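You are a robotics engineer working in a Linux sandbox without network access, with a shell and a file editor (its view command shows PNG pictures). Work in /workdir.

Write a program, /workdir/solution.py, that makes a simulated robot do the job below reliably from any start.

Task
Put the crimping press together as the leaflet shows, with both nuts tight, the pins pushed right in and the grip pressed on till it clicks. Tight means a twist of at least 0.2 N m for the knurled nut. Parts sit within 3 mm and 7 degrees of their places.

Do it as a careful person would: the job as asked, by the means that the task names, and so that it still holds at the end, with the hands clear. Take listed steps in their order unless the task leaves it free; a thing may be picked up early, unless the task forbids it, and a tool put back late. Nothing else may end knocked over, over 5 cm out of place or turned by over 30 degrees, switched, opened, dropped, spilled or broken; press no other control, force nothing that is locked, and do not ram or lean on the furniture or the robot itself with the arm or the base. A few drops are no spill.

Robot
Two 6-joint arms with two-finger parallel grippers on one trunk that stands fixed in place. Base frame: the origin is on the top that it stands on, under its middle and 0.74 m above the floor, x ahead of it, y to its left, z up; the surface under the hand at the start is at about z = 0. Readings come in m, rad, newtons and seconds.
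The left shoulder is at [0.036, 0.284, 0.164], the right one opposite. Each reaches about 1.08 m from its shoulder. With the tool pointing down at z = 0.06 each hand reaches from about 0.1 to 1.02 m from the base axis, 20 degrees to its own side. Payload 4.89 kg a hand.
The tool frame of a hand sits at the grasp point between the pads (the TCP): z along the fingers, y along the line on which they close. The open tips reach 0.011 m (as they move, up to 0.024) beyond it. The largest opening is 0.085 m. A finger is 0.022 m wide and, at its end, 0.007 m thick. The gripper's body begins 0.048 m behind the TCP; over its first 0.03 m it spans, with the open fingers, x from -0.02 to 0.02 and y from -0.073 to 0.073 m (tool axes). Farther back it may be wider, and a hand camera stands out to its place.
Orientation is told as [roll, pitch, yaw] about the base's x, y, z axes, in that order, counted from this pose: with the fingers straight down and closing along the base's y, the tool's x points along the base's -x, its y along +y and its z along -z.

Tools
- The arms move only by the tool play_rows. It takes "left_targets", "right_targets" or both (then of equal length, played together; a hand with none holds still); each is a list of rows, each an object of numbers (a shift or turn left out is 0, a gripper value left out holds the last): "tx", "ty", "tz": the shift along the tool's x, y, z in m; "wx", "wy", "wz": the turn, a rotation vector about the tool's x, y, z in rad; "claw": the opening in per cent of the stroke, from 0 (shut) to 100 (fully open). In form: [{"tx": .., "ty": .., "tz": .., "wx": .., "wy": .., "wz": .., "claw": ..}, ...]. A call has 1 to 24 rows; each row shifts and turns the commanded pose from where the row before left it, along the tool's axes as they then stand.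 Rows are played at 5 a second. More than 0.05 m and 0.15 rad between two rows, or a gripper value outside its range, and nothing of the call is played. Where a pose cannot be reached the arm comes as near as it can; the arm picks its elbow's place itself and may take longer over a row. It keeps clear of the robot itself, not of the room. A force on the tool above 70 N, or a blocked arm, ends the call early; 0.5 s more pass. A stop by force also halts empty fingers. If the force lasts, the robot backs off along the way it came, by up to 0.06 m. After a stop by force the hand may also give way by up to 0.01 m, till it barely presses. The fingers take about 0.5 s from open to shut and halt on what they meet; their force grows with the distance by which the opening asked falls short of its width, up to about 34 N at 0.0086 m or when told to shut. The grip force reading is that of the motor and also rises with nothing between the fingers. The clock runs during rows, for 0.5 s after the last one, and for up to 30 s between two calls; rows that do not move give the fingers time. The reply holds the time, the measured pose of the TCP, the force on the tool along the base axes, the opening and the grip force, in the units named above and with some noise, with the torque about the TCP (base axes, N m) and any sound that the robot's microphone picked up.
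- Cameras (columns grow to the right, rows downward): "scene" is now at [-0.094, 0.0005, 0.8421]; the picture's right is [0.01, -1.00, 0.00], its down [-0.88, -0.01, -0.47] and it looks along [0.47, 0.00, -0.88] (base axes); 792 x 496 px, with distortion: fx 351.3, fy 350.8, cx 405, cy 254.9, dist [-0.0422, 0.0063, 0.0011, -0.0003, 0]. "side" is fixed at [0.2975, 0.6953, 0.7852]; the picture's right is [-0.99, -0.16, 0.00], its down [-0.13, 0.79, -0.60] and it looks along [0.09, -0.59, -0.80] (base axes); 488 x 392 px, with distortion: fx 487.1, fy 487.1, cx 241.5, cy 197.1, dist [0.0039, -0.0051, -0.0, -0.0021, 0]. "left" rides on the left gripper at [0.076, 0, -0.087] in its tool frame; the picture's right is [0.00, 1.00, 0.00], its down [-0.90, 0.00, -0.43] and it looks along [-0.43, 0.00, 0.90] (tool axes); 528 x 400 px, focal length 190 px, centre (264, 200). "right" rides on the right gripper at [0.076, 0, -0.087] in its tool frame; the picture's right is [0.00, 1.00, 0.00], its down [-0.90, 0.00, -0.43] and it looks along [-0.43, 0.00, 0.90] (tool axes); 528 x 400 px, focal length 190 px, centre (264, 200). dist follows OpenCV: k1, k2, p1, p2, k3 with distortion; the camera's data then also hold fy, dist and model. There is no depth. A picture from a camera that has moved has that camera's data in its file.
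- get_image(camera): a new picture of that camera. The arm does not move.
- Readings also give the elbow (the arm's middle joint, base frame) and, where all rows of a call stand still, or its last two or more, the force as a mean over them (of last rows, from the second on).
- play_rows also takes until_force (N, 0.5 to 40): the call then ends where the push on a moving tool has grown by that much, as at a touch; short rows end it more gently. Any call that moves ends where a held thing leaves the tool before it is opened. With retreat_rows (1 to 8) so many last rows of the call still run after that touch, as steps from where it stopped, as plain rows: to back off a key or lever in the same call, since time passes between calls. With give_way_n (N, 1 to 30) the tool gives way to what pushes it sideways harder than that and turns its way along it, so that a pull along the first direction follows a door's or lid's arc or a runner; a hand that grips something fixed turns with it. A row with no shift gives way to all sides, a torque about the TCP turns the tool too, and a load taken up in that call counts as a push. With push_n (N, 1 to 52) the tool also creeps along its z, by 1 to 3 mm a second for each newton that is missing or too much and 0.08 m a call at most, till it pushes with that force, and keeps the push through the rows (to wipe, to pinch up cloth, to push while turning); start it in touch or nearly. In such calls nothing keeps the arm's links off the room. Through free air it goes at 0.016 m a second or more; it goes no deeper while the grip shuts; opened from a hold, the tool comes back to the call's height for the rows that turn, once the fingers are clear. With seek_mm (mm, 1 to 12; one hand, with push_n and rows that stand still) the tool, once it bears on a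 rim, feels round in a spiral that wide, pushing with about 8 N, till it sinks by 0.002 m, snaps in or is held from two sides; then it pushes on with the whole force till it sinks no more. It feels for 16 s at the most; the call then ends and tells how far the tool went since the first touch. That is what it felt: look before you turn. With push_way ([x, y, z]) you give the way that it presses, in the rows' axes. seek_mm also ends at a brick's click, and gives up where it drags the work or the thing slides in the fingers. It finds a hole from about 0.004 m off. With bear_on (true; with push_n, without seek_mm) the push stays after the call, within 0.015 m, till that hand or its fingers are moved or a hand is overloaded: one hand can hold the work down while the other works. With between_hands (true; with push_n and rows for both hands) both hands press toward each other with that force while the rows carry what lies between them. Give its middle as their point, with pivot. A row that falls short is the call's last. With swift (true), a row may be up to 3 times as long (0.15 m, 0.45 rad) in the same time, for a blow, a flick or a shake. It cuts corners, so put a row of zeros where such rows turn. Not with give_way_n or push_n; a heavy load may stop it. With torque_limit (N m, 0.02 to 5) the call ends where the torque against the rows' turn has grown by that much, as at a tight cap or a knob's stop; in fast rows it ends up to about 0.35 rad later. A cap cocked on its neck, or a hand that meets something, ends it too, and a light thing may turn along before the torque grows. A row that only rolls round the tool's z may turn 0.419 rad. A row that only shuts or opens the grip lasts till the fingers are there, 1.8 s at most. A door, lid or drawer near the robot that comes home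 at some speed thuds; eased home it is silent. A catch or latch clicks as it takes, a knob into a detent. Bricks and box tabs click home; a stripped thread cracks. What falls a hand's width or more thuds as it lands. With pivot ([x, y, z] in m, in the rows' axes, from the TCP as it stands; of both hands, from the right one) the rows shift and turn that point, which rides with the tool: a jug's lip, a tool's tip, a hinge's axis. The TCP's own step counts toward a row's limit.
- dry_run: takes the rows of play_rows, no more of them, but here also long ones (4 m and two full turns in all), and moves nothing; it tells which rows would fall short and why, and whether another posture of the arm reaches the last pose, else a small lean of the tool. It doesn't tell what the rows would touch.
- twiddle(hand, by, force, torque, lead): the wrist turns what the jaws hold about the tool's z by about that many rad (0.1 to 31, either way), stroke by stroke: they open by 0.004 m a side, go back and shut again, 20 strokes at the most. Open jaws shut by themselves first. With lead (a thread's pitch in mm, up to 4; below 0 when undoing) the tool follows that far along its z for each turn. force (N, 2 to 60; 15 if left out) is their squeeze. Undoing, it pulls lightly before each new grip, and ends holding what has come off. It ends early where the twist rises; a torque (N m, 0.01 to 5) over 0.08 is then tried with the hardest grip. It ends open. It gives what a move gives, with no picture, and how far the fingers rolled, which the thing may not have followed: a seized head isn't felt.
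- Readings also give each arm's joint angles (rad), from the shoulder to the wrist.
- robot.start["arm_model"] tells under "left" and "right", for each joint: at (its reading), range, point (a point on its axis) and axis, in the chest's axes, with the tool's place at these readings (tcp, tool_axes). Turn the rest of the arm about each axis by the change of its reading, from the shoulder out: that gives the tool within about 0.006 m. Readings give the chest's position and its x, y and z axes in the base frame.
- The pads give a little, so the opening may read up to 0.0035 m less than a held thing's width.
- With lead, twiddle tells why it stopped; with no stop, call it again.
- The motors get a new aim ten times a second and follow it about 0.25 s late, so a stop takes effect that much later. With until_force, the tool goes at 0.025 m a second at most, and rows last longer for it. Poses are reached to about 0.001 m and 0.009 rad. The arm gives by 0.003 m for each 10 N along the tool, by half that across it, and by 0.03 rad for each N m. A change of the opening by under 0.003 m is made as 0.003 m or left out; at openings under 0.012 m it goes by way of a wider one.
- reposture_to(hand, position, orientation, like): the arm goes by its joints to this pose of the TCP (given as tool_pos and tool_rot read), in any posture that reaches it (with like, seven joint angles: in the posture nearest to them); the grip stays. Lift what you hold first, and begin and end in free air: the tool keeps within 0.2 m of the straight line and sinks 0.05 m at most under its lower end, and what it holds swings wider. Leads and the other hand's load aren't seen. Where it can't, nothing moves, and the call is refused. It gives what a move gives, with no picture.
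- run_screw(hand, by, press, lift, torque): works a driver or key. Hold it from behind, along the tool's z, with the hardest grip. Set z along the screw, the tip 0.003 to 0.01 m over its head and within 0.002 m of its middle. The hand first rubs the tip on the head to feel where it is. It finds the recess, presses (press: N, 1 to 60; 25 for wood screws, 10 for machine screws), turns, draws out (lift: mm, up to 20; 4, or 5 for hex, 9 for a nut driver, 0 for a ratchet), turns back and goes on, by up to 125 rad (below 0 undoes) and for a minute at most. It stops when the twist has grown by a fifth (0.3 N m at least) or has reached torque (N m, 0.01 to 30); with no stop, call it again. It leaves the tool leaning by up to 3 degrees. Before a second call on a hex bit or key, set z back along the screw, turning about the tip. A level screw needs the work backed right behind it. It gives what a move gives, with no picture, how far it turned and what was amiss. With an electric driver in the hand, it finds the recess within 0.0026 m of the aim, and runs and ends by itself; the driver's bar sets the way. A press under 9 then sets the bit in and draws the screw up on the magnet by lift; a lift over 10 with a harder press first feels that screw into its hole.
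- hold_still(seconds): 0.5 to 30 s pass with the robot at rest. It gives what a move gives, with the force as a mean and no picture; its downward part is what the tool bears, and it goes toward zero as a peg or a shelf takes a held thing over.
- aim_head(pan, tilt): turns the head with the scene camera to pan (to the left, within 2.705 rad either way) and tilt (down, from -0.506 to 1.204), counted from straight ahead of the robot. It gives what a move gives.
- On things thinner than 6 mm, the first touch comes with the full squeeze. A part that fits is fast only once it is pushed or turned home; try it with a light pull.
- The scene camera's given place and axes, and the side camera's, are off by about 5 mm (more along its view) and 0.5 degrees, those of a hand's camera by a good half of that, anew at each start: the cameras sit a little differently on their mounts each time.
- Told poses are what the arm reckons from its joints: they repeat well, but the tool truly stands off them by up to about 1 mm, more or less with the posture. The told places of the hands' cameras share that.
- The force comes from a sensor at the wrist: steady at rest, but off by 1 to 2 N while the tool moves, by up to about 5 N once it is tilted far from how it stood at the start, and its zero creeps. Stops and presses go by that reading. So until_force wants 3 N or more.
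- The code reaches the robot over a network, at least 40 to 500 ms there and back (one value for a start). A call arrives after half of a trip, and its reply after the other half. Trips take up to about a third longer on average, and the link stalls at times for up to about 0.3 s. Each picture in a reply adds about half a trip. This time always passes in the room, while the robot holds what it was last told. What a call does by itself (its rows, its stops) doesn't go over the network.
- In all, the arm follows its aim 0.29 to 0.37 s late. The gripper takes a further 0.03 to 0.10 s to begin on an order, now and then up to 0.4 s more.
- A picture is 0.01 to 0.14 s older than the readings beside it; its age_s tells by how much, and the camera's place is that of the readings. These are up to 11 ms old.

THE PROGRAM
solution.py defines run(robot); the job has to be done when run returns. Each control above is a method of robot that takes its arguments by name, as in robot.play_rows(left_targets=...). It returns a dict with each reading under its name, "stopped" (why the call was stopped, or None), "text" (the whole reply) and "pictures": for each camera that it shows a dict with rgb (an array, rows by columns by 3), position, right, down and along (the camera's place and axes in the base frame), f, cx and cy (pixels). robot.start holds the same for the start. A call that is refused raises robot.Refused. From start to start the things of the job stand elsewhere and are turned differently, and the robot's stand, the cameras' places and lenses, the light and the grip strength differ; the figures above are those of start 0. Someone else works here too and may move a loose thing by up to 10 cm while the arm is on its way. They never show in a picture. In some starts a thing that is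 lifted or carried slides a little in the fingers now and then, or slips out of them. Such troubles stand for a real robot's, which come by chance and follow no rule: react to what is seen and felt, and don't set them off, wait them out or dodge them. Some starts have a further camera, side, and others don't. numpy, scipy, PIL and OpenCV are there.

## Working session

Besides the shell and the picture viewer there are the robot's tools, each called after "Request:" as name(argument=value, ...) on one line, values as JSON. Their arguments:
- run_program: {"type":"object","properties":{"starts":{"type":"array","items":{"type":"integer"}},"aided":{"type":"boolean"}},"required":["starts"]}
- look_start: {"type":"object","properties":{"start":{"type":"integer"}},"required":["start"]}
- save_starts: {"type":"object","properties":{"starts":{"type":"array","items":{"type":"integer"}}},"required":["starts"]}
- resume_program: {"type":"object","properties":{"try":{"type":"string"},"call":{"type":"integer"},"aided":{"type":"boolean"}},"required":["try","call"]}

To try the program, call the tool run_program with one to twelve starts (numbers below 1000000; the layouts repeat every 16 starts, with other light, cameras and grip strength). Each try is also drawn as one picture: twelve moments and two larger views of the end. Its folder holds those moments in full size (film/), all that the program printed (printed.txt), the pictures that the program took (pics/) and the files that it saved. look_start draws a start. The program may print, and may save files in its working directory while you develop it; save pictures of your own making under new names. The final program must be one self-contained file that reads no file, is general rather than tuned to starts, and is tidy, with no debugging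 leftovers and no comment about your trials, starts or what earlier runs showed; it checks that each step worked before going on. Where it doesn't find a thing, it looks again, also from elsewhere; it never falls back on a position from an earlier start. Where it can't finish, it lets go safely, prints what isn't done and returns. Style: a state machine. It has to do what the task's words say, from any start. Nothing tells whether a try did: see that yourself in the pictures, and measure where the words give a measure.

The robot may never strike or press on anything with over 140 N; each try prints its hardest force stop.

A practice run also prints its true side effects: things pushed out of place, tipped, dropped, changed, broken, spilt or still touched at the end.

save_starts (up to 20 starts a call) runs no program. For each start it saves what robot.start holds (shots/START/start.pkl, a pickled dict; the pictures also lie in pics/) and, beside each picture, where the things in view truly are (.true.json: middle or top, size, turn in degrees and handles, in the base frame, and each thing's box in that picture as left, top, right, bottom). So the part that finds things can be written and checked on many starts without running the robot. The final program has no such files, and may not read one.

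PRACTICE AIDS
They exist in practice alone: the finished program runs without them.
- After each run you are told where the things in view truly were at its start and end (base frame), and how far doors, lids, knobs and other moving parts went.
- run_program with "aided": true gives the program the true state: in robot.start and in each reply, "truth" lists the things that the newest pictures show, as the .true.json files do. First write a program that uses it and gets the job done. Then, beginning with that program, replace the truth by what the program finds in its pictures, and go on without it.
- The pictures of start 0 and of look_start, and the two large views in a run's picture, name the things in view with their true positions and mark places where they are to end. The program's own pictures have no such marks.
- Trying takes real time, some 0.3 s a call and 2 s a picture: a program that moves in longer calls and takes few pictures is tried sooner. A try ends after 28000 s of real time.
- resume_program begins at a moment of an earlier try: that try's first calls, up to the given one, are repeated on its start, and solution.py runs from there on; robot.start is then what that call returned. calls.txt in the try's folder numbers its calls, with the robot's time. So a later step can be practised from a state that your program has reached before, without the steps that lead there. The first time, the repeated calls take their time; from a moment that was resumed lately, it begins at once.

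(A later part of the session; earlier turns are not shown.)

```bash
cd /workdir; cat src/70_watch.py src/75_fit.py
```

```text
# ---------------------------------------------------------------- watching the work

# Places of the left camera in the press frame, with the tool's yaw and pitch in degrees; the right ones mirror them.
SURVEY = [(170, 300, 290, 0, 0), (20, 330, 290, 0, 10), (-100, 250, 290, 0, 25), (-20, 90, 290, 0, 20),
          (90, 110, 290, 0, 0), (-10, 70, 270, -90, 0), (-90, 0, 220, 0, -10)]
WIDER_SURVEY = [(-110, 140, 240, -40, 30), (-60, 300, 230, 0, 35), (40, 470, 250, 30, 15), (200, 450, 240, 0, 10),
                (230, 290, 230, -20, 15), (110, 200, 230, 0, 0), (130, 110, 260, -90, 10), (-50, 170, 250, -90, 0)]
LOCAL = (1.5, 1.5, 1.2, 0.003, 0.003, 0.005)
GRIPPED, SLID = (0.3, 0.1, 0.05, 0.003, 0.003, 0.003), (3, 0.2, 3, 0.02, 0.1, 0.02)


class Watch:
    """Takes pictures and keeps the world in step with them."""

    def __init__(self, rig, planner):
        self.rig, self.world, self.planner = rig, rig.world, planner

    def look(self, arm):
        picture = arm.look()
        picture.wood = [(BOARD, self.world.frame)]
        return picture

    def look_from(self, arm, poses):
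        """A list with the picture from the first of the tool poses to which there is a way; else an empty one."""
        for T in itertools.islice(poses, 6):
            way = arm.route(arm.aim, T, arm.opening)
            if way:
                arm.follow(way, rest=2)
                return [self.look(arm)]
        return []

    def look_at(self, arm, centre, eyes, ranges=(160, 200, 260), skip=(), near=None):
        """As look_from, for a view of a place from another side than that of the eyes."""
        bodies = self.world.bodies([TABLE, BOARD, *skip]) + arm.other.screen
        return self.look_from(arm, self.planner.views(arm, centre, eyes, arm.aim if near is None else near, ranges, bodies))

    def look_round(self, arm, centre, count, **more):
        """Pictures of a place from several sides."""
        arm.other.park()
        pictures = []
        for _ in range(count):
            pictures += self.look_at(arm, centre, [p.eye for p in pictures], **more)
        return pictures

    def survey(self, round_):
        """Pictures of the whole work area; each round looks from other places."""
        pictures = []
        aside = turn(2.4 * round_ * Z)[:3, 0] * 45 * (round_ > 1)
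        for arm, side in zip(self.rig.arms, SIDES):
            arm.other.park()
            for x, y, z, yaw, pitch in WIDER_SURVEY if round_ % 2 else SURVEY:
                eye = self.world.frame @ pose(aside + (x, side * y, z)) @ hanging(side * yaw * DEG, pitch * DEG)
                pictures += self.look_from(arm, [shift(z=up) @ eye @ pose(-CAMERA[:3, 3]) for up in (0, 50)])
        return pictures

    def refit(self, thing, pictures):
        """The best guess of a loose thing's pose, near the one that it had."""
        views = pictures, self.world.bodies([TABLE, BOARD, thing])
        finder = Finder(self.world, pictures)
        guesses = [finder.identify(thing.kind, [(thing.pose, spread)], views, span, 1)
                   for spread in ([FLAT, FREE] if len(pictures) > 1 else [FLAT]) for span in (0, 8)]
        if any(distance(thing.pose, self.world.frame @ home) < 25 for home in thing.kind.homes):
            guesses.append(finder.at_home(thing.kind, [thing]))
        return strongest(guesses)

    def update(self, pictures):
        """Forget the loose things that are no longer where they were, and find those that are lacking."""
        finder = Finder(self.world, pictures)
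        for thing in self.world.loose():
            views = [p for p in finder.views_of(thing.centre + 4 * Z, [thing])[0] if np.linalg.norm(p.eye - thing.centre) < 330]
            if views:
                guess = self.refit(thing, views)
                if guess.share < thing.kind.sure / 2 or np.linalg.norm(guess.centre - thing.centre) > 4:
                    note('gone', thing.kind.name, thing.centre, round(guess.share, 2), guess.centre)
                    self.world.things.remove(thing)
        finder.search(KINDS)

    def local_frame(self, picture, others=()):
        """The press frame as this one picture shows it, which is free of the errors of the arm."""
        world = self.world
        frame = Estimate(world.frame, LOCAL, picture.tool)
        members = [(BASE, world.frame, BASE)] + [(t.shape, t.pose, t) for t in world.things if t.fitted]
        sightings = [Sighting(picture, shape, frame, world.bodies([TABLE, BOARD, key]) + list(others), offset=inverse(world.frame) @ T)
                     for shape, T, key in members]
        adjust(sightings, [frame], (3, 2, 2))
        note('frame', round(agreement(sightings)[1], 2), (frame.pose - world.frame)[:3, 3], turn_of(frame.pose @ inverse(world.frame)) * 1000)
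        return frame.pose

    def hold_fits(self, arm, pictures, tools):
        """The held part's pose in the tool frame as it was gripped and as it may have slid, each with its evidence.

        The tools are the holding hand's pose as each picture has it.
        """
        kind, pinch = arm.held.kind, shift(z=tip_reach(arm.opening) - 6)
        bodies = self.world.bodies([TABLE, BOARD])

        def sightings(T, spread=None):
            estimate = Estimate(T, spread, pinch)
            return [Sighting(p, kind.shape, estimate, bodies + (arm.screen if k else []), tool)
                    for k, (p, tool) in enumerate(zip(pictures, tools))]

        def fit(T, spread):
            seen = sightings(T, spread)
            adjust(seen, [seen[0].estimate], (3, 2, 2))
            return Guess(*agreement(seen, kind.colour), kind, seen[0].estimate.pose, False)

        shifts, starts = lattice(1.2, 12, 0, 12), []
        for tilt in np.arange(-30, 31, 3) * DEG:
            T = pinch @ turn(tilt * Y) @ inverse(pinch) @ arm.held_at
            support = sum(s.support(shifts, kind.colour, 2) for s in sightings(T))
            starts.append((support.max(), pose(shifts[support.argmax()]) @ T))
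        best = sorted(starts, key=lambda start: start[0])[-2:]
        return fit(arm.held_at, GRIPPED), strongest(fit(T, SLID) for T in [arm.held_at] + [T for _, T in best])

    def measure_hold(self, arm, doubt):
        """Look at the held part and the press, with the other arm too where the part seems to have slid.

        Gives the press frame and the part's pose in the tool frame.
        """
        picture, part = self.look(arm), (arm.held.shape, arm.pose @ arm.held_at)
        frame = self.local_frame(picture, [part])
        firm, slid = self.hold_fits(arm, [picture], [picture.tool])
        corners = arm.held.shape.corners
        drift = np.linalg.norm(picture.pixels(apply(picture.tool @ slid.pose, corners)) - picture.pixels(apply(part[1], corners)), axis=1)
        note('in hand', round(firm.evidence), round(slid.evidence), round(firm.share, 2), round(slid.share, 2), 'drift', round(drift.mean(), 1), off(arm.held_at, slid.pose))
        if not doubt and (drift.mean() < 1.2 or slid.evidence < 1.2 * firm.evidence + 8):
            return frame, firm.pose
        for witness in self.look_at(arm.other, apply(part[1], arm.held.shape.middle), [picture.eye], (190, 230, 280)):
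            tool = self.local_frame(witness, [part] + arm.screen) @ inverse(frame) @ picture.tool
            firm, slid = self.hold_fits(arm, [picture, witness], [picture.tool, tool])
            note('witness', round(firm.evidence), round(slid.evidence), round(firm.share, 2), round(slid.share, 2), off(arm.held_at, slid.pose))
        arm.other.park()
        if max(firm.share, slid.share) < arm.held.kind.sure:
            raise Trouble(f'the {arm.held.kind.name} does not show in the hand')
        return frame, slid.pose if slid.evidence > firm.evidence + (4 if doubt else 0.1 * abs(firm.evidence)) else firm.pose

    def check(self, thing, step, pictures):
        """How far short of its place a part is seen, and how well it shows there."""
        frames = [self.local_frame(picture) for picture in pictures]
        bodies, place = self.world.bodies([TABLE, BOARD, thing]), inverse(self.world.frame) @ thing.pose

        def sightings(back):
            T = pose(-back * step.way) @ place
            estimate = Estimate(T, (0.7, 0.7, 0.7, 0.01, 0.01, 0.01), shift(*T[:3, 3]))
            return [Sighting(p, thing.shape, estimate, bodies, frame) for p, frame in zip(pictures, frames)]

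        def fit(back):
            seen = sightings(back)
            adjust(seen, [seen[0].estimate], (3, 2, 2))
            return *agreement(seen, thing.kind.colour), (place - seen[0].estimate.pose)[:3, 3] @ step.way

        backs = np.arange(-3, step.run + 1, 1.0)
        support = sum(s.support(-np.outer(backs, step.way), thing.kind.colour) for s in sightings(0))
        there, elsewhere = fit(0), fit(backs[support.argmax()])
        note('check', np.round(there, 2), np.round(elsewhere, 2))
        _, share, short = elsewhere if elsewhere[0] > 1.25 * there[0] + 5 else there
        return short, share


# ---------------------------------------------------------------- putting a held part in its place

HOVER = 6.0
THREAD, PITCH, NUT_TORQUE = 7.0, 1.25, 0.4


class Fitting:
    """The last stretch of a step: the tool pose with the part in its place, and the way there."""

    def __init__(self, arm, step, frame, delivery):
        self.arm, self.step, self.short, self.name = arm, step, delivery.short, step.kind.name
        self.way = frame[:3, :3] @ step.way
        self.goal = delivery.place @ inverse(arm.held_at)

    def at(self, back):
        return pose(-back * self.way) @ self.goal

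    @property
    def start(self):
        return shift(z=HOVER) @ self.at(self.step.run) if self.step is LEAFLET[0] else self.at(self.step.run + HOVER)

    @property
    def left(self):
        """How far the part still is from its place."""
        return (self.goal - self.arm.pose)[:3, 3] @ self.way

    def follow_hand(self):
        """Take the sideways position to which the part has guided the hand as the true one."""
        self.goal = pose((self.arm.pose - self.at(self.left))[:3, 3]) @ self.goal

    def seek(self):
        self.arm.seek(self.way, 10.0)
        note('seek', self.arm.rig.reading['stopped'], 'left', round(self.left, 2), off(self.at(self.left), self.arm.pose))
        self.follow_hand()

    def advance(self, back, force, step):
        """Go on up to that far from the place, or till something pushes back; tells whether it got there."""
        self.arm.feel(self.at(back), force, step, via=self.at((self.goal - self.arm.aim)[:3, 3] @ self.way))
        note('advance', back, 'left', round(self.left, 2), off(self.at(self.left), self.arm.pose), self.arm.read('wrist_force'), self.arm.read('wrist_torque'))
        return self.left < back + 1.5

    def thread(self, back):
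        """Bring the part up to that far from its place, slowly at each rim, and feel for the way where it sticks."""
        stops = [b for entry in self.step.entries for b in (entry + 3, entry - 4) if b > back] + [back]
        for k, stop in enumerate(stops):
            remedies = [self.follow_hand, self.seek, self.seek]
            while self.left > stop + 1.5 and not self.advance(stop, 6.0, 2.0 if k % 2 or self.left - stop < 8 else 5.0):
                if not remedies:
                    raise Trouble(f'the {self.name} sticks {self.left:.0f} mm short of its place')
                remedies.pop(0)()
            if not k:
                self.arm.aim = self.arm.pose

    def level(self):
        """Stand the die on the base before its slot and take it anew, so that it lies level in the fingers."""
        arm, width = self.arm, self.arm.held_width
        arm.feel(shift(z=-5) @ self.at(self.step.run), 3.0, 1.5)
        part, held = self.at(self.step.run) @ arm.held_at, arm.let_go()
        arm.set_opening(width + 5)
        arm.aim = arm.pose
        arm.set_opening(0)
        part[:2, 3] += (arm.pose - self.at(self.step.run))[:2, 3]
        arm.take(held, inverse(arm.pose) @ part)
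        note('level', off(self.at(self.step.run), arm.pose), arm.read('wrist_force'))
        self.goal = shift(z=arm.pose[2, 3] - self.goal[2, 3] + 0.15) @ self.goal

    def push_home(self, home, push):
        """Push till the part bears, or the grip clicks; tells whether it is home."""
        rig = self.arm.rig
        self.advance(min(home, self.left) - 3 - push / 2.5, push, 1.2)
        if self.step.kind is GRIP:
            return bool(re.search('snap|click', rig.heard))
        return bool(rig.reading['stopped']) and self.left < home + 2

    def put(self):
        """Bring the part home, or as near as the hand may go."""
        step, home = self.step, THREAD if self.step.kind is NUT else 0.0
        self.arm.rig.heard = ''
        if isinstance(step, Rest):
            self.advance(-25, 3.0, 2.0)
            return
        if step.kind is DIE:
            self.level()
        self.thread(self.short or home + 4)
        if not self.short and not any(self.push_home(home, more * step.push) for more in (1.0, 1.25)):
            raise Trouble(f'the {self.name} stopped {self.left - home:.1f} mm short of its place')

    def back_out(self):
        """Draw the part back to the start; tells whether it came."""
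        return self.arm.feel(self.at(self.step.run + HOVER * (self.step.kind is not DIE)), 15.0) < 3


def screw_down(arm, place):
    """Run a nut that stands on its stud down to its place in long strokes, and tighten it."""
    over = pose(place + (6.5 + tip_reach(26)) * Z, (swing(arm.aim[:3, 2], -Z) @ arm.aim)[:3, :3])
    arm.travel(shift(z=30) @ over, 35.0)
    if arm.feel(over, 4.0, 5.0) > 2:
        raise Trouble('the fingers met something over the nut')
    spin = arm.read('joint angles')[-1]
    for _ in range(9):
        arm.roll_to(-2.9, PITCH, 35.0)
        arm.set_opening(0)
        if abs(arm.opening - 26) > 2.5:
            raise Trouble('the fingers missed the nut')
        reply = arm.roll_to(2.9, PITCH, torque_limit=0.15)
        note('stroke', off(over, arm.pose), arm.opening, arm.read('wrist_force'), arm.read('wrist_torque'), arm.read('joint angles')[-1], reply['stopped'], arm.rig.heard)
        if reply['stopped']:
            break
    for _ in range(5):
        arm.play([pose(over[:3, 3], arm.aim[:3, :3])] * 2, 35.0)
        reply = arm.rig.call('twiddle', hand=arm.side, by=31.0, force=20, torque=NUT_TORQUE, lead=PITCH)
        arm.aim = arm.pose
        note('twiddle', off(over, arm.pose), [l for l in reply['text'].split('\n') if not l.startswith(('left', 'right', 'chest', 'head'))])
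        if 'torque asked' in reply['text']:
            arm.roll_to(spin)
            return
    raise Trouble('the nut does not get tight')
```

```bash
cd /workdir; cat src/80_job.py dev/hook.py dev/mk.py dev/lib.py
```

```text
# ---------------------------------------------------------------- the job, as a state machine

PATIENCE, SURVEYS, TRIES = 14, 4, 3
GLANCES = [(0.0, 1.1), (0.4, 1.0), (-0.4, 1.0), (0.0, 0.8)]


class State(enum.Enum):
    (FIND_BASE, SURVEY, CHOOSE, APPROACH, PICK, ALIGN, INSERT, RELEASE, CHECK, TIGHTEN,
     RECOVER, SLIPPED, BACK_OUT, REPLAN, SEARCH, FINISH, DONE) = range(17)


class Job:
    """Each state is a method that does its part and names the next state."""

    def __init__(self, robot):
        self.rig = Rig(robot)
        self.world = self.rig.world = World(np.eye(4), [arm.linkage.foot for arm in self.rig.arms])
        self.planner = Planner(self.rig)
        self.watch = Watch(self.rig, self.planner)
        self.todo, self.rounds, self.base_is_known = list(LEAFLET), 0, False
        self.arm = self.rig.arms[0]
        self.thing = self.step = self.grasp = self.delivery = self.fitting = self.spot = None
        self.is_released = self.is_secured = False
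        self.setbacks = self.surveys = self.tries = 0

    def run(self, state=State.FIND_BASE):
        while state is not State.DONE and self.setbacks < PATIENCE + 12:
            try:
                state = getattr(self, state.name.lower())()
            except (Trouble, ValueError) as trouble:
                print(f'{state.name}: {trouble}')
                self.setbacks += 1
                state = State.RECOVER
        print('not done: ' + ', '.join(step.kind.name for step in self.todo) if self.todo else 'the press is assembled')

    # ------------------------------------------------------------ finding

    def find_base(self):
        shot = self.rig.robot.start['pictures']['scene']
        if self.setbacks:
            pan, tilt = GLANCES[self.setbacks - 1]
            self.rig.call('aim_head', pan=pan, tilt=tilt)
            shot = self.rig.call('get_image', camera='scene')['pictures']['scene']
        frame = find_base(shot)
        if frame is None:
            raise Trouble('the base of the press is not in sight')
        self.world.frame = frame
        return State.SURVEY

    def survey(self):
        self.rounds, self.surveys = self.rounds + 1, self.surveys + self.base_is_known
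        for arm in self.rig.arms:
            if arm.opening < STROKE - 3:
                arm.park()
                arm.set_opening(STROKE)
        pictures = self.watch.survey(self.rounds - 1)
        if not self.base_is_known:
            frame = calibrate(self.world.frame, pictures)
            if frame is None:
                raise Trouble('the base of the press is not where it seemed to be')
            self.world.frame, self.base_is_known = frame, True
        self.watch.update(pictures)
        note('survey', self.world.frame[:3, 3], 'lacks', [k.name for k in KINDS if self.world.lacks(k)])
        return State.CHOOSE

    def search(self):
        """Look round the spot where a part was last known."""
        self.setbacks += 1
        arm = min(self.rig.arms, key=lambda arm: np.linalg.norm(arm.linkage.foot - self.spot) - 100 * (arm is self.arm))
        spot = self.spot * (1, 1, 0)
        self.watch.update(self.watch.look_round(arm, spot + (self.world.ground(spot) + 20) * Z, 3, ranges=(220, 280)))
        note('search', self.spot, 'lacks', [k.name for k in KINDS if self.world.lacks(k)])
        return State.CHOOSE

    # ------------------------------------------------------------ one step of the leaflet

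    def choose(self):
        if not self.todo or self.setbacks > PATIENCE:
            return State.FINISH
        step, self.is_released, self.is_secured, self.tries = self.todo[0], False, False, 0
        things = sorted(self.world.loose([step.kind]), key=lambda t: distance(t.pose, self.world.frame @ step.place))
        if self.world.lacks(step.kind) and self.surveys < (1 if things else SURVEYS):
            return State.SURVEY
        if not things:
            print(f'the {step.kind.name} is not to be found')
            return State.FINISH
        rests = ((thing, rest) for thing in things for rest in self.planner.rests(thing, step))
        for self.thing, self.step in itertools.chain(((thing, step) for thing in things), rests):
            self.grasp = self.planner.grasp(self.thing, self.step)
            if self.grasp:
                self.arm, self.delivery = self.grasp.arm, self.grasp.delivery
                self.setbacks += self.step is not step
                return State.APPROACH
        self.planner.barred, self.spot = [], self.thing.centre
        print(f'there is no way to take the {step.kind.name} as it seems to lie')
        self.world.forget(self.thing)
        return State.SEARCH

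    def approach(self):
        """Go over the part and see just how it lies; from two sides unless it plainly lies flat."""
        arm, thing = self.arm, self.thing
        hover, pictures = self.grasp.pick @ shift(z=-BACK_OFF), []
        arm.other.park()
        if thing.way_out is not None:
            arm.travel(hover, self.grasp.opening)
            return State.PICK
        if not thing.flat or thing.kind is PIVOT_PIN or self.setbacks:
            pictures += self.watch.look_at(arm, thing.centre, [(hover @ CAMERA)[:3, 3]], skip=[thing], near=hover)
        arm.travel(hover, self.grasp.opening, rest=2)
        pictures.append(self.watch.look(arm))
        guess = self.watch.refit(thing, pictures)
        note('refit', len(pictures), round(guess.evidence), round(guess.share, 2), guess.centre - thing.centre, round(angle(guess.pose[:3, 2], thing.pose[:3, 2]) / DEG, 1), guess.flat)
        if guess.share < (thing.kind.sure if self.setbacks else thing.kind.plain):
            print(f'the {thing.kind.name} is not where it was')
            self.spot = thing.centre
            if self.setbacks:
                self.world.forget(thing)
            return State.SEARCH
        change = guess.pose @ inverse(thing.pose)
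        if thing.kind.round:
            change = pose(guess.centre) @ swing(thing.pose[:3, 2], guess.pose[:3, 2]) @ pose(-thing.centre)
        thing.pose, thing.flat = change @ thing.pose, thing.flat and guess.flat
        grasp = self.grasp._replace(pick=change @ self.grasp.pick)
        if twist(change, np.eye(4)) > 4 * DEG or not self.planner.pick_cost(thing, grasp.hold, grasp.pick):
            grasp = self.planner.grasp(thing, self.step, [arm])
            if not grasp:
                self.setbacks += 1
                return State.CHOOSE
        self.grasp, self.delivery = grasp, grasp.delivery
        if distance(arm.aim, grasp.pick @ shift(z=-BACK_OFF)) > 12 or twist(arm.aim, grasp.pick) > 4 * DEG:
            arm.travel(grasp.pick @ shift(z=-BACK_OFF), grasp.opening)
        return State.PICK

    def pick(self):
        arm, thing, hold, pick = self.arm, self.thing, self.grasp.hold, self.grasp.pick
        arm.move(pick @ shift(z=-BACK_OFF + 14), opening=self.grasp.opening)
        if arm.feel(pick, 4.0, 5.0) > 2:
            raise Trouble(f'the fingers met something over the {thing.kind.name}')
        arm.set_opening(0)
        note('grip', round(arm.opening, 1), hold.width, off(pick, arm.pose), arm.read('wrist_force'), arm.read('grasp_force'))
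        if abs(arm.opening - hold.width) > 2.5:
            raise Trouble(f'the fingers missed the {thing.kind.name}')
        seen = inverse(arm.pose) @ pick
        arm.take(thing, shift(seen[0, 3], 0, seen[2, 3]) @ turn(turn_of(seen) * Y) @ inverse(hold.tool))
        self.world.things.remove(thing)
        if arm.feel(pose(35 * Z if thing.way_out is None else thing.way_out) @ arm.aim, 20.0, 5.0) > 5:
            self.world.things.append(arm.let_go())
            raise Trouble(f'the {thing.kind.name} does not come free')
        return State.ALIGN

    def align(self):
        """Carry the part to the start of its way, and measure how it stands to the press."""
        arm, step, frame = self.arm, self.step, self.world.frame
        arm.travel(shift(z=4) @ Fitting(arm, step, frame, self.delivery).start, rest=2)
        if not isinstance(step, Rest):
            frame, held_at = self.watch.measure_hold(arm, self.tries > 0 or not self.thing.flat)
            has_slid = distance(held_at, arm.held_at) > 2 or twist(held_at, arm.held_at) > 2 * DEG
            arm.held_at = held_at
            if has_slid:
                print(f'the {step.kind.name} has slid in the fingers')
                delivery = self.planner.delivery(arm, step, arm.hold)
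                if not delivery:
                    return State.REPLAN
                self.delivery = delivery
        fitting = Fitting(arm, step, frame, self.delivery._replace(place=frame @ inverse(self.world.frame) @ self.delivery.place))
        if twist(arm.aim, fitting.start) > 2 * DEG:
            arm.travel(fitting.start, rest=1)
        else:
            arm.move(fitting.start, rest=1)
        self.fitting, self.spot = fitting, (fitting.goal @ arm.held_at)[:3, 3]
        return State.INSERT

    def insert(self):
        self.fitting.put()
        self.is_secured = self.step.kind is not NUT
        self.spot = (self.fitting.goal @ self.arm.held_at)[:3, 3]
        return State.RELEASE

    def release(self):
        """Open the fingers and draw the hand back; the part is taken to be in its place till it is looked at."""
        arm, thing = self.arm, self.arm.let_go()
        thing.pose, thing.flat, thing.way_out = self.delivery.place, True, None
        self.world.things.append(thing)
        self.fitting, self.is_released = None, not isinstance(self.step, Rest)
        arm.set_opening(arm.held_width + LET_GO)
        arm.move(arm.aim @ shift(z=-45), 12, rest=2)
        return State.CHECK if self.is_released else State.CHOOSE

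    def check(self):
        """See whether the part is in its place; from more sides where the first look leaves a doubt."""
        thing, step, arm = self.thing, self.step, self.arm
        pictures = [self.watch.look(arm)]
        allowed = 4.0 + THREAD * (step.kind is NUT and not self.is_secured)
        short, share = self.watch.check(thing, step, pictures)
        if share < thing.kind.sure or short > allowed or self.setbacks and not self.is_secured:
            pictures += self.watch.look_round(arm, thing.centre, 2, skip=[thing])
            short, share = self.watch.check(thing, step, pictures)
        if share < thing.kind.sure * (0.3 if self.is_secured else 1):
            print(f'the {step.kind.name} is not in its place')
            self.world.things.remove(thing)
            self.is_released = False
            return State.SEARCH
        if short > allowed or not (self.is_secured or step.drop or step.kind is NUT):
            print(f'the {step.kind.name} has to be put in anew')
            way = self.world.frame[:3, :3] @ step.way
            thing.pose = pose(-short * way) @ thing.pose
            thing.way_out = (short - step.run - HOVER * (step.kind is not DIE)) * way
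            self.setbacks += 1
            return State.CHOOSE
        if step.kind is NUT and not self.is_secured:
            return State.TIGHTEN
        print(f'the {step.kind.name} is in')
        thing.fitted, self.planner.barred = True, []
        self.todo.pop(0)
        self.setbacks = self.surveys = 0
        return State.CHOOSE

    def tighten(self):
        screw_down(self.arm, self.spot)
        self.is_secured = True
        self.arm.move(self.arm.aim @ shift(z=-45), 12, rest=2)
        return State.CHECK

    # ------------------------------------------------------------ when something goes wrong

    def recover(self):
        """Sort out what the hand holds after a trouble, and get it clear."""
        arm = self.arm
        if not self.base_is_known:
            return State.FIND_BASE if self.setbacks <= len(GLANCES) else State.FINISH
        if self.setbacks > PATIENCE + 8:
            return State.FINISH
        if arm.has_slipped:
            return State.SLIPPED
        if arm.held:
            return State.BACK_OUT if self.fitting else State.REPLAN
        if self.grasp and arm.opening < self.grasp.opening:
            arm.set_opening(self.grasp.opening)
        for each in self.rig.arms:
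            if each.hand_gap(each.aim, each.opening) < 15:
                each.feel(each.aim @ shift(z=-50), 15.0, 5.0)
        if self.is_released and not self.thing.fitted:
            return State.CHECK
        if self.grasp is None or self.thing.fitted:
            return State.CHOOSE
        if self.setbacks > 2:
            self.planner.barred.append((arm, self.grasp.pick))
        self.spot = self.thing.centre
        return State.SEARCH

    def slipped(self):
        """The part has left the fingers, or is barely held.  Over its place it may have fallen into it."""
        arm, place = self.arm, self.delivery.place[:3, 3]
        last = apply(arm.pose @ arm.held_at, arm.held.shape.middle)
        if self.fitting or np.linalg.norm((last - place)[:2]) < 25 and arm.opening < 2.5:
            self.spot = self.spot if self.fitting else place
            return State.RELEASE
        if arm.opening > 2.5:
            arm.held_width = arm.opening
            return State.REPLAN
        arm.let_go()
        arm.set_opening(self.grasp.opening)
        self.spot = last
        return State.SEARCH

    def back_out(self):
        if not self.fitting.back_out():
            return State.RELEASE
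        self.fitting, self.tries = None, self.tries + 1
        return State.ALIGN if self.tries < TRIES else State.REPLAN

    def replan(self):
        """Find another way to bring the held part to its place, else set it down."""
        arm, step = self.arm, self.todo[0]
        self.tries += 1
        self.planner.barred.append((arm, self.delivery.place @ inverse(arm.held_at)))
        self.thing.pose = arm.pose @ arm.held_at
        for step in [step] * (self.tries < TRIES) + self.planner.rests(self.thing, step):
            delivery = self.planner.delivery(arm, step, arm.hold)
            if delivery:
                self.step, self.delivery = step, delivery
                return State.ALIGN
        self.planner.barred = []
        raise Trouble(f'there is no place for the {self.thing.kind.name}')

    def finish(self):
        """Put down what is still held, and take the hands away."""
        for arm in self.rig.arms:
            if arm.held:
                arm.let_go()
                arm.feel(shift(z=-250) @ arm.aim, 4.0, 5.0)
                arm.set_opening(arm.opening + LET_GO)
                arm.move(arm.aim @ shift(z=-45), 12)
        for arm in self.rig.arms if self.base_is_known else ():
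            arm.park()
        return State.DONE


def run(robot):
    Job(robot).run()


# ---- dev hook
import pickle, time, base64, traceback
np.set_printoptions(precision=2, suppress=True, linewidth=250)
RESUME = None
STOP_AT = 99
SKIP = []
_job = None
def note(*a): print(f'  [{_job.rig.calls} {_job.rig.reading["clock"]:.0f}s]', *a)
def off(A, B):
    D = inverse(A) @ B
    return f'<{D[:3, 3]} {(turn_of(D) * 1000).round().astype(int)}>'
def snapshot(job):
    kk = {k: i for i, k in enumerate(KINDS)}
    return dict(frame=job.world.frame, things=[(kk[t.kind], t.pose, t.flat, t.fitted) for t in job.world.things],
                mounts=[a.mount.pose for a in job.rig.arms], done=LEAFLET.index(job.todo[0]) if job.todo else 17, rounds=job.rounds,
                held=[(kk[a.held.kind], a.held_at) if a.held else None for a in job.rig.arms],
                aims=[a.aim for a in job.rig.arms], calls=job.rig.calls, model=job.model)
_call, _look, _choose = Rig.call, Arm.look, Job.choose
_log, _looks, _snaps = [], [], []
def call(self, name, **kw):
    self.calls += 1
    t = time.time()
    r = _call(self, name, **kw)
    _log.append((self.calls, name, {k: v for k, v in kw.items() if 'targets' not in k}, r['text'], self.reading['clock'], time.time() - t))
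    if r.get('truth') is not None and name == 'get_image': self.truth = r['truth']
    return r
def look(self):
    p = _look(self)
    tr = getattr(self.rig, 'truth', None)
    _looks.append(dict(side=self.side, tool=p.tool, opening=p.opening, state=getattr(_job, 'now', None), truth=tr, target=_job.thing and KINDS.index(_job.thing.kind), poses=[a.pose for a in self.rig.arms], openings=[a.opening for a in self.rig.arms], **snapshot(_job)))
    if tr and self.held:
        try:
            T = p.tool @ self.held_at; c = apply(T, self.held.shape.middle)
            t = min((t for t in (tr['things'] if isinstance(tr, dict) else tr) if t['name'] == self.held.kind.name), key=lambda t: np.linalg.norm(1000 * np.array(t['centre']) - c))
            note('TRUE held', (1000 * np.array(t['centre']) - c) @ p.tool[:3, :3], 'tilt', t['tilt'], round(angle(T[:3, 2], Z) / DEG, 1))
        except Exception: pass
    return p
def choose(self):
    _snaps.append(snapshot(self))
    if self.todo and LEAFLET.index(self.todo[0]) >= STOP_AT: return State.DONE
    s = _choose(self)
    if s is State.APPROACH:
        g = self.grasp
        note('==', self.thing.kind.name, 'REST' * isinstance(self.step, Rest), g.arm.side, f'cost {g.cost:.1f} hold {g.hold.cost:.1f} lean {lean_of(g.pick) / DEG:.0f}->{lean_of(g.delivery.place @ g.hold.tool) / DEG:.0f} short {g.delivery.short}', self.thing.centre.round())
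    return s
Rig.call, Arm.look, Job.choose, Rig.calls = call, look, choose, 0
def _tag(name):
    f = getattr(Job, name)
    def g(self):
        self.now = name
        return f(self)
    setattr(Job, name, g)
for _s in State:
    if hasattr(Job, _s.name.lower()): _tag(_s.name.lower())
_run = Job.run
def run(robot):
    global _job
    t0, state = time.time(), State.FIND_BASE
    snap = pickle.loads(base64.b64decode(RESUME)) if RESUME else None
    if snap: robot.start.update(snap['model'])
    job = _job = Job(robot)
    job.model = {k: robot.start[k] for k in ('arm_model', 'chest position')}
    if snap:
        job.world.frame, job.rounds, job.rig.calls, state = snap['frame'], snap['rounds'], snap['calls'], State.CHOOSE
        for k, T, flat, fitted in snap['things']:
            job.world.things.append(Thing(KINDS[k], T, flat)); job.world.things[-1].fitted = fitted
        for a, m, aim in zip(job.rig.arms, snap['mounts'], snap['aims']): a.mount.pose, a.aim = m, aim
        job.todo, job.base_is_known = job.todo[snap['done']:], True
    job.todo = [s for s in job.todo if s.kind not in SKIP]
    try: _run(job, state)
    except Exception: traceback.print_exc(); print(traceback.format_exc()[-1500:])
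    pickle.dump(dict(looks=_looks, snaps=_snaps, log=_log), open('dev.pkl', 'wb'))
    print('clock', job.rig.reading['clock'], 'real', round(time.time() - t0), 'cpu', round(time.process_time()))
#!/usr/bin/env python3
"""mk.py [run_dir done] [stop=N] [extra.py]: build solution.py with the dev hook; prints the call to resume from."""
import sys,glob,pickle,base64,ast
a=sys.argv[1:]; s=''.join(open(f).read() for f in sorted(glob.glob('/workdir/src/*.py')))+open('/workdir/dev/hook.py').read()
for x in [x for x in a if x.startswith('stop=')]: s=s.replace('STOP_AT = 99','STOP_AT = '+x[5:]); a.remove(x)
for x in [x for x in a if x.startswith('skip=')]: s=s.replace('SKIP = []','SKIP = ['+x[5:]+']'); a.remove(x)
for x in [x for x in a if x.endswith('.py')]: s+='\n'+open(x).read(); a.remove(x)
if a:
    d=glob.glob(f'/workdir/runs/{a[0]}*')[0]; snaps=[k for k in pickle.load(open(d+'/dev.pkl','rb'))['snaps'] if k['done']==int(a[1])]
    k=snaps[int(a[2]) if len(a)>2 else 0]
    s=s.replace('RESUME = None','RESUME = '+repr(base64.b64encode(pickle.dumps(k)).decode())); print(d,'call',k['calls'])
ast.parse(s); open('/workdir/solution.py','w').write(s); print(s.count('\n'),'lines')
import glob,pickle,sys,os,time,json
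for _f in sorted(glob.glob('/workdir/src/*.py')): exec(compile(open(_f).read(),_f,'exec'))
sys.path.insert(0,'/workdir/tmp')
from vw import tile
def start(s): return pickle.load(open(f'/workdir/shots/{s}/start.pkl','rb'))
def survey(s):
    d=pickle.load(open(glob.glob(f'/workdir/runs/00[56]_start{s}/survey.pkl')[0],'rb'))
    mounts={k:Estimate(CAMERA,(3,3,3,.006,.006,.006)) for k in('left','right')}
    pics=[Picture(v['shot'],v['tool'],mounts[v['side']],v['opening']) for v in d['views']]
    for p,v in zip(pics,d['views']): p.name=v['side']+v['name']; p.shot=v['shot']; p.read=v['tool']
    return d['frame'],pics,mounts
def truth(s):
    seen={}
    for f in glob.glob(f'/workdir/shots/{s}/pics/*.true.json'):
        for t in json.load(open(f))['things']: seen[(t['name'],tuple(t['centre']))]=t
    return [(n,np.array(c)*1000,t) for (n,c),t in sorted(seen.items())]
def show(p,centre,k=4,w=200,h=200,items=(),label='',img=None):
    c=p.pixels(np.array([centre],float))[0]
    M=np.array([[-k,0,k*c[0]+w/2],[0,-k,k*c[1]+h/2]])
    im=cv2.warpAffine(np.ascontiguousarray(p.rgb[:,:,::-1] if img is None else img),M,(w,h),flags=cv2.INTER_CUBIC); im=(255*(im/255.)**0.8).astype(np.uint8)
    for shape,T in items:
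        u=Sighting(p,shape,Estimate(T),None).edges()[1]
        for a in u@M[:,:2].T+M[:,2]:
            if abs(a).max()<5000: cv2.circle(im,tuple(np.round(a*4).astype(int)),3,(255,0,255),-1,cv2.LINE_AA,2)
    cv2.putText(im,label,(3,12),0,0.42,(0,0,255),1)
    return im
np.set_printoptions(precision=2,suppress=True,linewidth=200)
def calibrated(s):
    F,pics,m=survey(s); f=f'/workdir/tmp/cal{s}.pkl'
    if not os.path.exists(f): G=calibrate(F,pics); pickle.dump((G,{k:v.pose for k,v in m.items()}),open(f,'wb'))
    G,mm=pickle.load(open(f,'rb'))
    for k in m: m[k].pose=mm[k]
    return G,pics
def bestviews(pics,c,n,bodies=()):
    ok=[p for p in pics if p.shows(np.array([c],float),bodies)[0]]
    return sorted(ok,key=lambda p:np.linalg.norm(p.pose[:3,3]-c))[:n]
def closeup(name,side,s=2,d='runs/003_start2'):
    shot=pickle.load(open(f'/workdir/{d}/v_{name}.pkl','rb'))
    G,mm=pickle.load(open(f'/workdir/tmp/cal{s}.pkl','rb'))
    axes=Rotation.from_matrix(np.stack([shot['right'],shot['down'],shot['along']],1)).as_matrix()
    tool=pose(1000*shot['position'],axes)@inverse(CAMERA)@shift(-0.28,0.48,0)
    p=Picture(shot,tool,Estimate(mm[side]),85); p.wood=[(BOARD,G)]; p.name=name; return p
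def found(s):
    K={k.name:k for k in KINDS}
    return [Thing(K[n],T) for n,T in pickle.load(open(f'/workdir/tmp/found{s}.pkl','rb'))[0]]
class FakeRobot:
    Refused=RuntimeError
    def __init__(s,i): s.start=start(i)
FEET=[np.array(v,float) for v in([60,420,0],[60,-420,0],[-15,0,0])]
def note(*a): print('   ',*a)
def off(A,B):
    D=inverse(A)@B
    return f'<{D[:3,3]} {(turn_of(D)*1000).round().astype(int)}>'
class Rec:
    """One recorded look: picture, world, held part."""
    def __init__(s,d,l):
        s.d,s.l,s.call,s.state,s.side,s.done=d,l,l['calls'],l['state'],l['side'],l['done']; s.i=['left','right'].index(s.side)
        s.held=l['held'][s.i]; s.name=f"{os.path.basename(d)[:3]}s{d.split('start')[1]}c{s.call}"
    def world(s):
        w=World(s.l['frame'],FEET)
        for k,T,flat,fitted in s.l['things']: w.things.append(Thing(KINDS[k],T,flat)); w.things[-1].fitted=fitted
        return w
    def picture(s):
        f=s.l['file']
        shot=dict(rgb=cv2.imread(f+'.png')[:,:,::-1].copy(),**{k:s.l[k] for k in('f','cx','cy')}) if 'f' in s.l else None
        if shot is None:
            j=json.load(open(f+'.json')); shot=dict(rgb=cv2.imread(f+'.png')[:,:,::-1].copy(),f=j['f'],cx=j['cx'],cy=j['cy'])
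        p=Picture(shot,s.l['tool'],Estimate(s.l['mounts'][s.i],(3,3,3,.006,.006,.006)),s.l['opening']); p.wood=[(BOARD,s.l['frame'])]; p.name=s.name
        return p
    @property
    def arm(s):
        import types
        return types.SimpleNamespace(held=Thing(KINDS[s.held[0]],np.eye(4)),held_at=s.held[1],opening=s.l['opening'],pose=s.l['tool'])
    @property
    def watch(s):
        import types
        return Watch(types.SimpleNamespace(world=s.world))
def recs(pat,state=None):
    out=[]
    for d in sorted(glob.glob(f'/workdir/runs/{pat}' if 'start' in pat else f'/workdir/runs/{pat}*')):
        if not os.path.exists(d+'/dev.pkl'): continue
        ls=pickle.load(open(d+'/dev.pkl','rb'))['looks']
        fs=sorted((f[:-4] for f in glob.glob(d+'/pics/*.png') if f.endswith(('_left.png','_right.png'))),key=lambda f:int(os.path.basename(f).split('_')[0]))
        for l,f in zip(ls,fs[-len(ls):]):
            assert f.endswith(l['side']); l['file']=f
        out+=[Rec(d,l) for l in ls if state in(None,l['state'])]
    return out
def calls(pat): return pickle.load(open(glob.glob(f'/workdir/runs/{pat}')[0]+'/dev.pkl','rb'))['log']
```

```bash
cd /workdir; cat src/50_picture.py
```

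```text
# ---------------------------------------------------------------- pictures

def ramp(value, low, high):
    return np.clip((value - low) / (high - low), 0, 1)


def sample(image, pixels):
    """The image's values at an array of pixels."""
    flat = np.float32(pixels).reshape(-1, pixels.shape[-2], 2)
    return cv2.remap(image, flat, None, cv2.INTER_LINEAR).reshape(pixels.shape[:-1] + image.shape[2:])


def colour_cues(rgb):
    """For each colour of the kit, a map from 0 to 1 of where the picture has it."""
    r, g, b = cv2.split(np.log(cv2.GaussianBlur(np.float32(rgb), (0, 0), 0.7) + 6))
    light = (r + 2 * g + b) / 4
    around = cv2.morphologyEx(cv2.resize(light, None, fx=0.25, fy=0.25, interpolation=cv2.INTER_AREA),
                              cv2.MORPH_CLOSE, np.ones((15, 15), np.uint8))
    shade = cv2.resize(around, light.shape[::-1]) - light
    red = ramp(r - g - 0.25 * np.maximum(g - b - 0.4, 0), 0.28, 0.42)
    green = ramp(g - r, 0.22, 0.4) * ramp(g - b, 0, 0.08)
    brass = ramp(g - b, 0.56, 0.76) * (1 - red)
    plain = (1 - red) * (1 - green) * (1 - brass)
    return {'red': red, 'green': green, 'brass': brass, 'dark': plain * ramp(shade, 0.4, 0.85),
            'grey': plain * ramp(r - b, 0.36, 0.2)}


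def in_sight(points, eye, bodies):
    """Which points lie behind none of the bodies."""
    ranges = np.linalg.norm(points - eye, axis=1)
    rays, shown = (points - eye) / ranges[:, None], np.ones(len(points), bool)
    for shape, T in bodies:
        local_eye, local_rays = (eye - T[:3, 3]) @ T[:3, :3], rays @ T[:3, :3]
        offset = shape.middle - local_eye
        toward = local_rays @ offset
        along = np.clip(toward, 0, ranges)
        near = shown & (offset @ offset - 2 * along * toward + along ** 2 < (shape.radius + 1) ** 2)
        if near.any():
            shown[near] = ~shape.hides(local_eye + (ranges[near, None] - 2.5) * local_rays[near], local_eye, 0.5)
    return shown


class Estimate:
    """A pose that fits may change, with the spread that it is known to beforehand.

    Changes are counted as shift and turn along the axes, and about the origin, of the frame `about`.
    """

    def __init__(self, T, spread=None, about=None):
        self.pose, self.spread = T, spread
        self.about = T if about is None else about
        self.moved = np.zeros(6)

    def change(self, step):
        new = self.about @ pose(step[:3]) @ turn(step[3:])
        self.pose, self.about = new @ inverse(self.about) @ self.pose, pose(new[:3, 3], self.about[:3, :3])
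        self.moved += step


class Picture:
    """A picture from a hand's camera, with the hand as it stood."""

    def __init__(self, shot, tool, mount, opening):
        self.rgb, self.tool, self.mount, self.opening = shot['rgb'], tool, mount, opening
        self.f, self.middle = shot['f'], np.array([shot['cx'], shot['cy']]) - 0.5
        self.size = np.array(self.rgb.shape[1::-1])
        self.bodies = [(hand_shape(round(opening)), tool)]
        smooth = cv2.GaussianBlur(np.sqrt(self.rgb / np.float32(255)), (0, 0), 0.7)
        self.slopes = [cv2.Sobel(smooth, -1, *order) / 8 for order in ((1, 0), (0, 1))]

    @property
    def pose(self):
        return self.tool @ self.mount.pose

    @property
    def eye(self):
        return self.pose[:3, 3]

    def cues(self):
        cues = colour_cues(self.rgb)
        grey = cues.pop('grey') * cv2.erode(self.cover(self.wood), np.ones((5, 5), np.uint8))
        edges = np.tanh(np.sqrt(sum(slope ** 2 for slope in self.slopes).sum(2)) / 0.05)
        return {**cues, 'dark': np.maximum(cues['dark'], 0.7 * grey), 'steel': np.maximum(grey, edges)}

    def past_hand(self):
        return 1 - self.cover(self.bodies)

    def project(self, local):
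        """Pixels of points given in the camera's frame."""
        return self.middle + self.f * local[..., :2] / np.maximum(local[..., 2:], 1)

    def pixels(self, points):
        return self.project(apply(inverse(self.pose), points))

    def cover(self, bodies):
        """A mask of the pixels that the bodies cover."""
        mask = np.zeros(self.size[::-1], np.uint8)
        for shape, T in bodies:
            for corners in shape.pieces:
                local = apply(inverse(self.pose) @ T, corners)
                front, back = local[local[:, 2] > 10], local[local[:, 2] <= 10, None]
                if len(front):
                    cuts = front + (back - front) * (front[:, 2:] - 10) / (front[:, 2:] - back[..., 2:])
                    outline = self.project(np.vstack([front, cuts.reshape(-1, 3)]))
                    cv2.fillConvexPoly(mask, cv2.convexHull(np.int32(8 * outline)), 1, shift=3)
        return mask

    def shows(self, points, bodies):
        """Which points lie in the picture and behind neither the hand nor the bodies."""
        inside = (abs(self.pixels(points) - self.size / 2) < self.size / 2 - 3).all(1)
        return inside & in_sight(points, self.pose[:3, 3], self.bodies + list(bodies))

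    def steepness(self, pixels, normals):
        """How strongly the picture changes across the normals."""
        across = sum(sample(slope, pixels) * np.float32(normals[..., k, None]) for k, slope in enumerate(self.slopes))
        return np.sqrt(np.einsum('...k,...k', across, across))


class Sighting:
    """The edges that a shape should show in a picture, in the pose carrier @ estimate.pose @ offset.

    The bodies may hide it; with None, not even the hand does.
    """

    def __init__(self, picture, shape, estimate, bodies=(), carrier=np.eye(4), offset=np.eye(4), weight=1.0):
        self.picture, self.shape, self.estimate = picture, shape, estimate
        self.bodies, self.carrier, self.offset, self.weight = bodies, carrier, offset, weight

    @property
    def pose(self):
        return self.carrier @ self.estimate.pose @ self.offset

    def edges(self):
        """Edge points in the camera's frame, their pixels, outward normals and lengths there, and which are outline."""
        picture, T = self.picture, self.pose
        seen = inverse(picture.pose) @ T
        points, tangents, lengths, outline = self.shape.contour(inverse(seen)[:3, 3])
        if self.bodies is not None and len(points):
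            shown = picture.shows(apply(T, points), self.bodies)
            points, tangents, lengths, outline = (values[shown] for values in (points, tangents, lengths, outline))
        local = apply(seen, points)
        pixels = picture.project(local)
        along = picture.project(apply(seen, points + 0.01 * tangents)) - pixels
        stretch = np.linalg.norm(along, axis=1) + 1e-9
        normals = along[:, ::-1] * (-1, 1) / stretch[:, None]
        return local, pixels, normals, np.minimum(lengths * stretch / 0.01, 4), outline

    def support(self, shifts, colour=None, every=1):
        """For each shift of the shape, rough evidence for it in the picture."""
        local, _, normals, lengths, outline = (values[::every] for values in self.edges())
        if len(local) < 3:
            return np.zeros(len(shifts))
        picture = self.picture
        pixels = picture.project(local + (shifts @ (inverse(picture.pose) @ self.carrier)[:3, :3].T)[:, None])
        steep, aside = picture.steepness(pixels, normals), picture.steepness(pixels, normals[:, ::-1] * (-1, 1))
        evidence = np.tanh((steep - 0.8 * aside) / (0.025 if colour == 'steel' else 0.04)) - 0.35
        if colour not in (None, 'steel'):
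            inside, outside = (sample(picture.cues[colour], pixels + side * normals) for side in (-1.6, 1.6))
            evidence += 0.4 * outline * (inside - outside) + 0.2 * (inside - 0.7)
        return evidence @ lengths

    def nearest_edges(self, pixels, normals, reach):
        """Offsets along the normals to the picture's nearest edges, and how clear these are, from 0 to 1."""
        steps = np.linspace(-reach, reach, 13 if reach < 4 else 25)
        steep = self.picture.steepness(pixels[:, None] + steps[:, None] * normals[:, None], normals[:, None])
        before, here, after = steep[:, :-2], steep[:, 1:-1], steep[:, 2:]
        merit = np.where((here >= before) & (here > after), np.sqrt(here) * np.exp(-(steps[1:-1] / reach) ** 2), 0)
        peak = steps[1:-1][merit.argmax(1)]
        around = pixels + (peak + np.c_[[-0.7, 0, 0.7]])[..., None] * normals
        low, top, high = self.picture.steepness(around, normals)
        top_aside = self.picture.steepness(around[1], normals[:, ::-1] * (-1, 1))
        offsets = peak + 0.7 * np.clip(0.5 * (low - high) / np.minimum(low - 2 * top + high, -1e-9), -0.7, 0.7)
        return offsets, (merit.max(1) > 0) * np.tanh(np.maximum(top - 0.7 * top_aside - 0.002, 0) / 0.018)

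    def agreement(self, colour=None):
        """The evidence for the shape just where it is, from its edges and its colour; and the length of its edges."""
        _, pixels, normals, lengths, outline = self.edges()
        if len(pixels) < 3:
            return 0.0, 0.0
        offsets, clear = self.nearest_edges(pixels, normals, 2.5)
        evidence = (clear * np.exp(-(offsets / 1.1) ** 2) - np.where(outline, 0.35, 0.3)) @ lengths
        if colour not in (None, 'steel'):
            covered = self.picture.cover([(self.shape, self.pose)])
            x, y, w, h = cv2.boundingRect(covered)
            area = np.s_[y:y + h, x:x + w]
            filled = ((self.picture.cues[colour][area] - 0.35) * covered[area] * self.picture.past_hand[area]).sum()
            evidence += filled * distance(self.picture.pose, self.pose) / 1500
        return evidence, lengths.sum()

    def matches(self, reach):
        """Offsets to the picture's nearest edges, their weights, and how they answer to the estimate and the mount."""
        local, pixels, normals, lengths, _ = self.edges()
        if len(local) < 3:
            return None
        picture = self.picture
        offsets, clear = self.nearest_edges(pixels, normals, reach)
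        pull = np.c_[normals, -(normals * local[:, :2]).sum(1) / local[:, 2]] * (picture.f / local[:, 2:])
        answers = []
        for frame in (inverse(picture.pose) @ self.carrier @ self.estimate.about,
                      inverse(picture.mount.pose) @ picture.mount.about):
            answers.append(np.c_[pull @ frame[:3, :3], cross(local - frame[:3, 3], pull) @ frame[:3, :3]])
        return offsets, self.weight * lengths * clear ** 2 / 4, answers[0], -answers[1]


def adjust(sightings, estimates, reaches=(4, 3, 2, 2)):
    """Change the estimates so that the edges of the sightings meet those in the pictures."""
    stiffness = np.concatenate([np.array(e.spread, float) ** -2 for e in estimates])
    for reach in reaches:
        rows = [np.zeros((0, 2 + len(stiffness)))]
        for sighting in sightings:
            found = sighting.matches(reach)
            if found:
                offsets, weights, by_pose, by_mount = found
                rows.append(np.column_stack([offsets, weights] + [
                    by_pose * (e is sighting.estimate) + by_mount * (e is sighting.picture.mount) for e in estimates]))
        offsets, weights, J = np.split(np.vstack(rows), (1, 2), axis=1)
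        moved, step = np.concatenate([e.moved for e in estimates]), np.zeros(len(stiffness))
        for tolerance in np.array([1, 0.6, 0.4, 0.3, 0.25]) * reach:
            w = weights / (1 + ((offsets - J @ step[:, None]) / tolerance) ** 2) / 0.5 ** 2
            step = np.linalg.solve(J.T @ (J * w) + np.diag(stiffness), (J * w).T @ offsets[:, 0] - stiffness * moved)
        for estimate, part in zip(estimates, step.reshape(-1, 6)):
            estimate.change(part)


def lattice(step, *spans):
    """Shifts along x, y and z, each up to its span either way."""
    return np.stack(np.meshgrid(*[step * np.arange(-(s // step), s // step + 1) for s in spans]), -1).reshape(-1, 3)


def agreement(sightings, colour=None):
    """The summed evidence of the sightings, and its share of the length of their edges."""
    evidence, length = np.sum([s.agreement(colour) for s in sightings] + [(0, 30)], 0)
    return evidence, evidence / length
```

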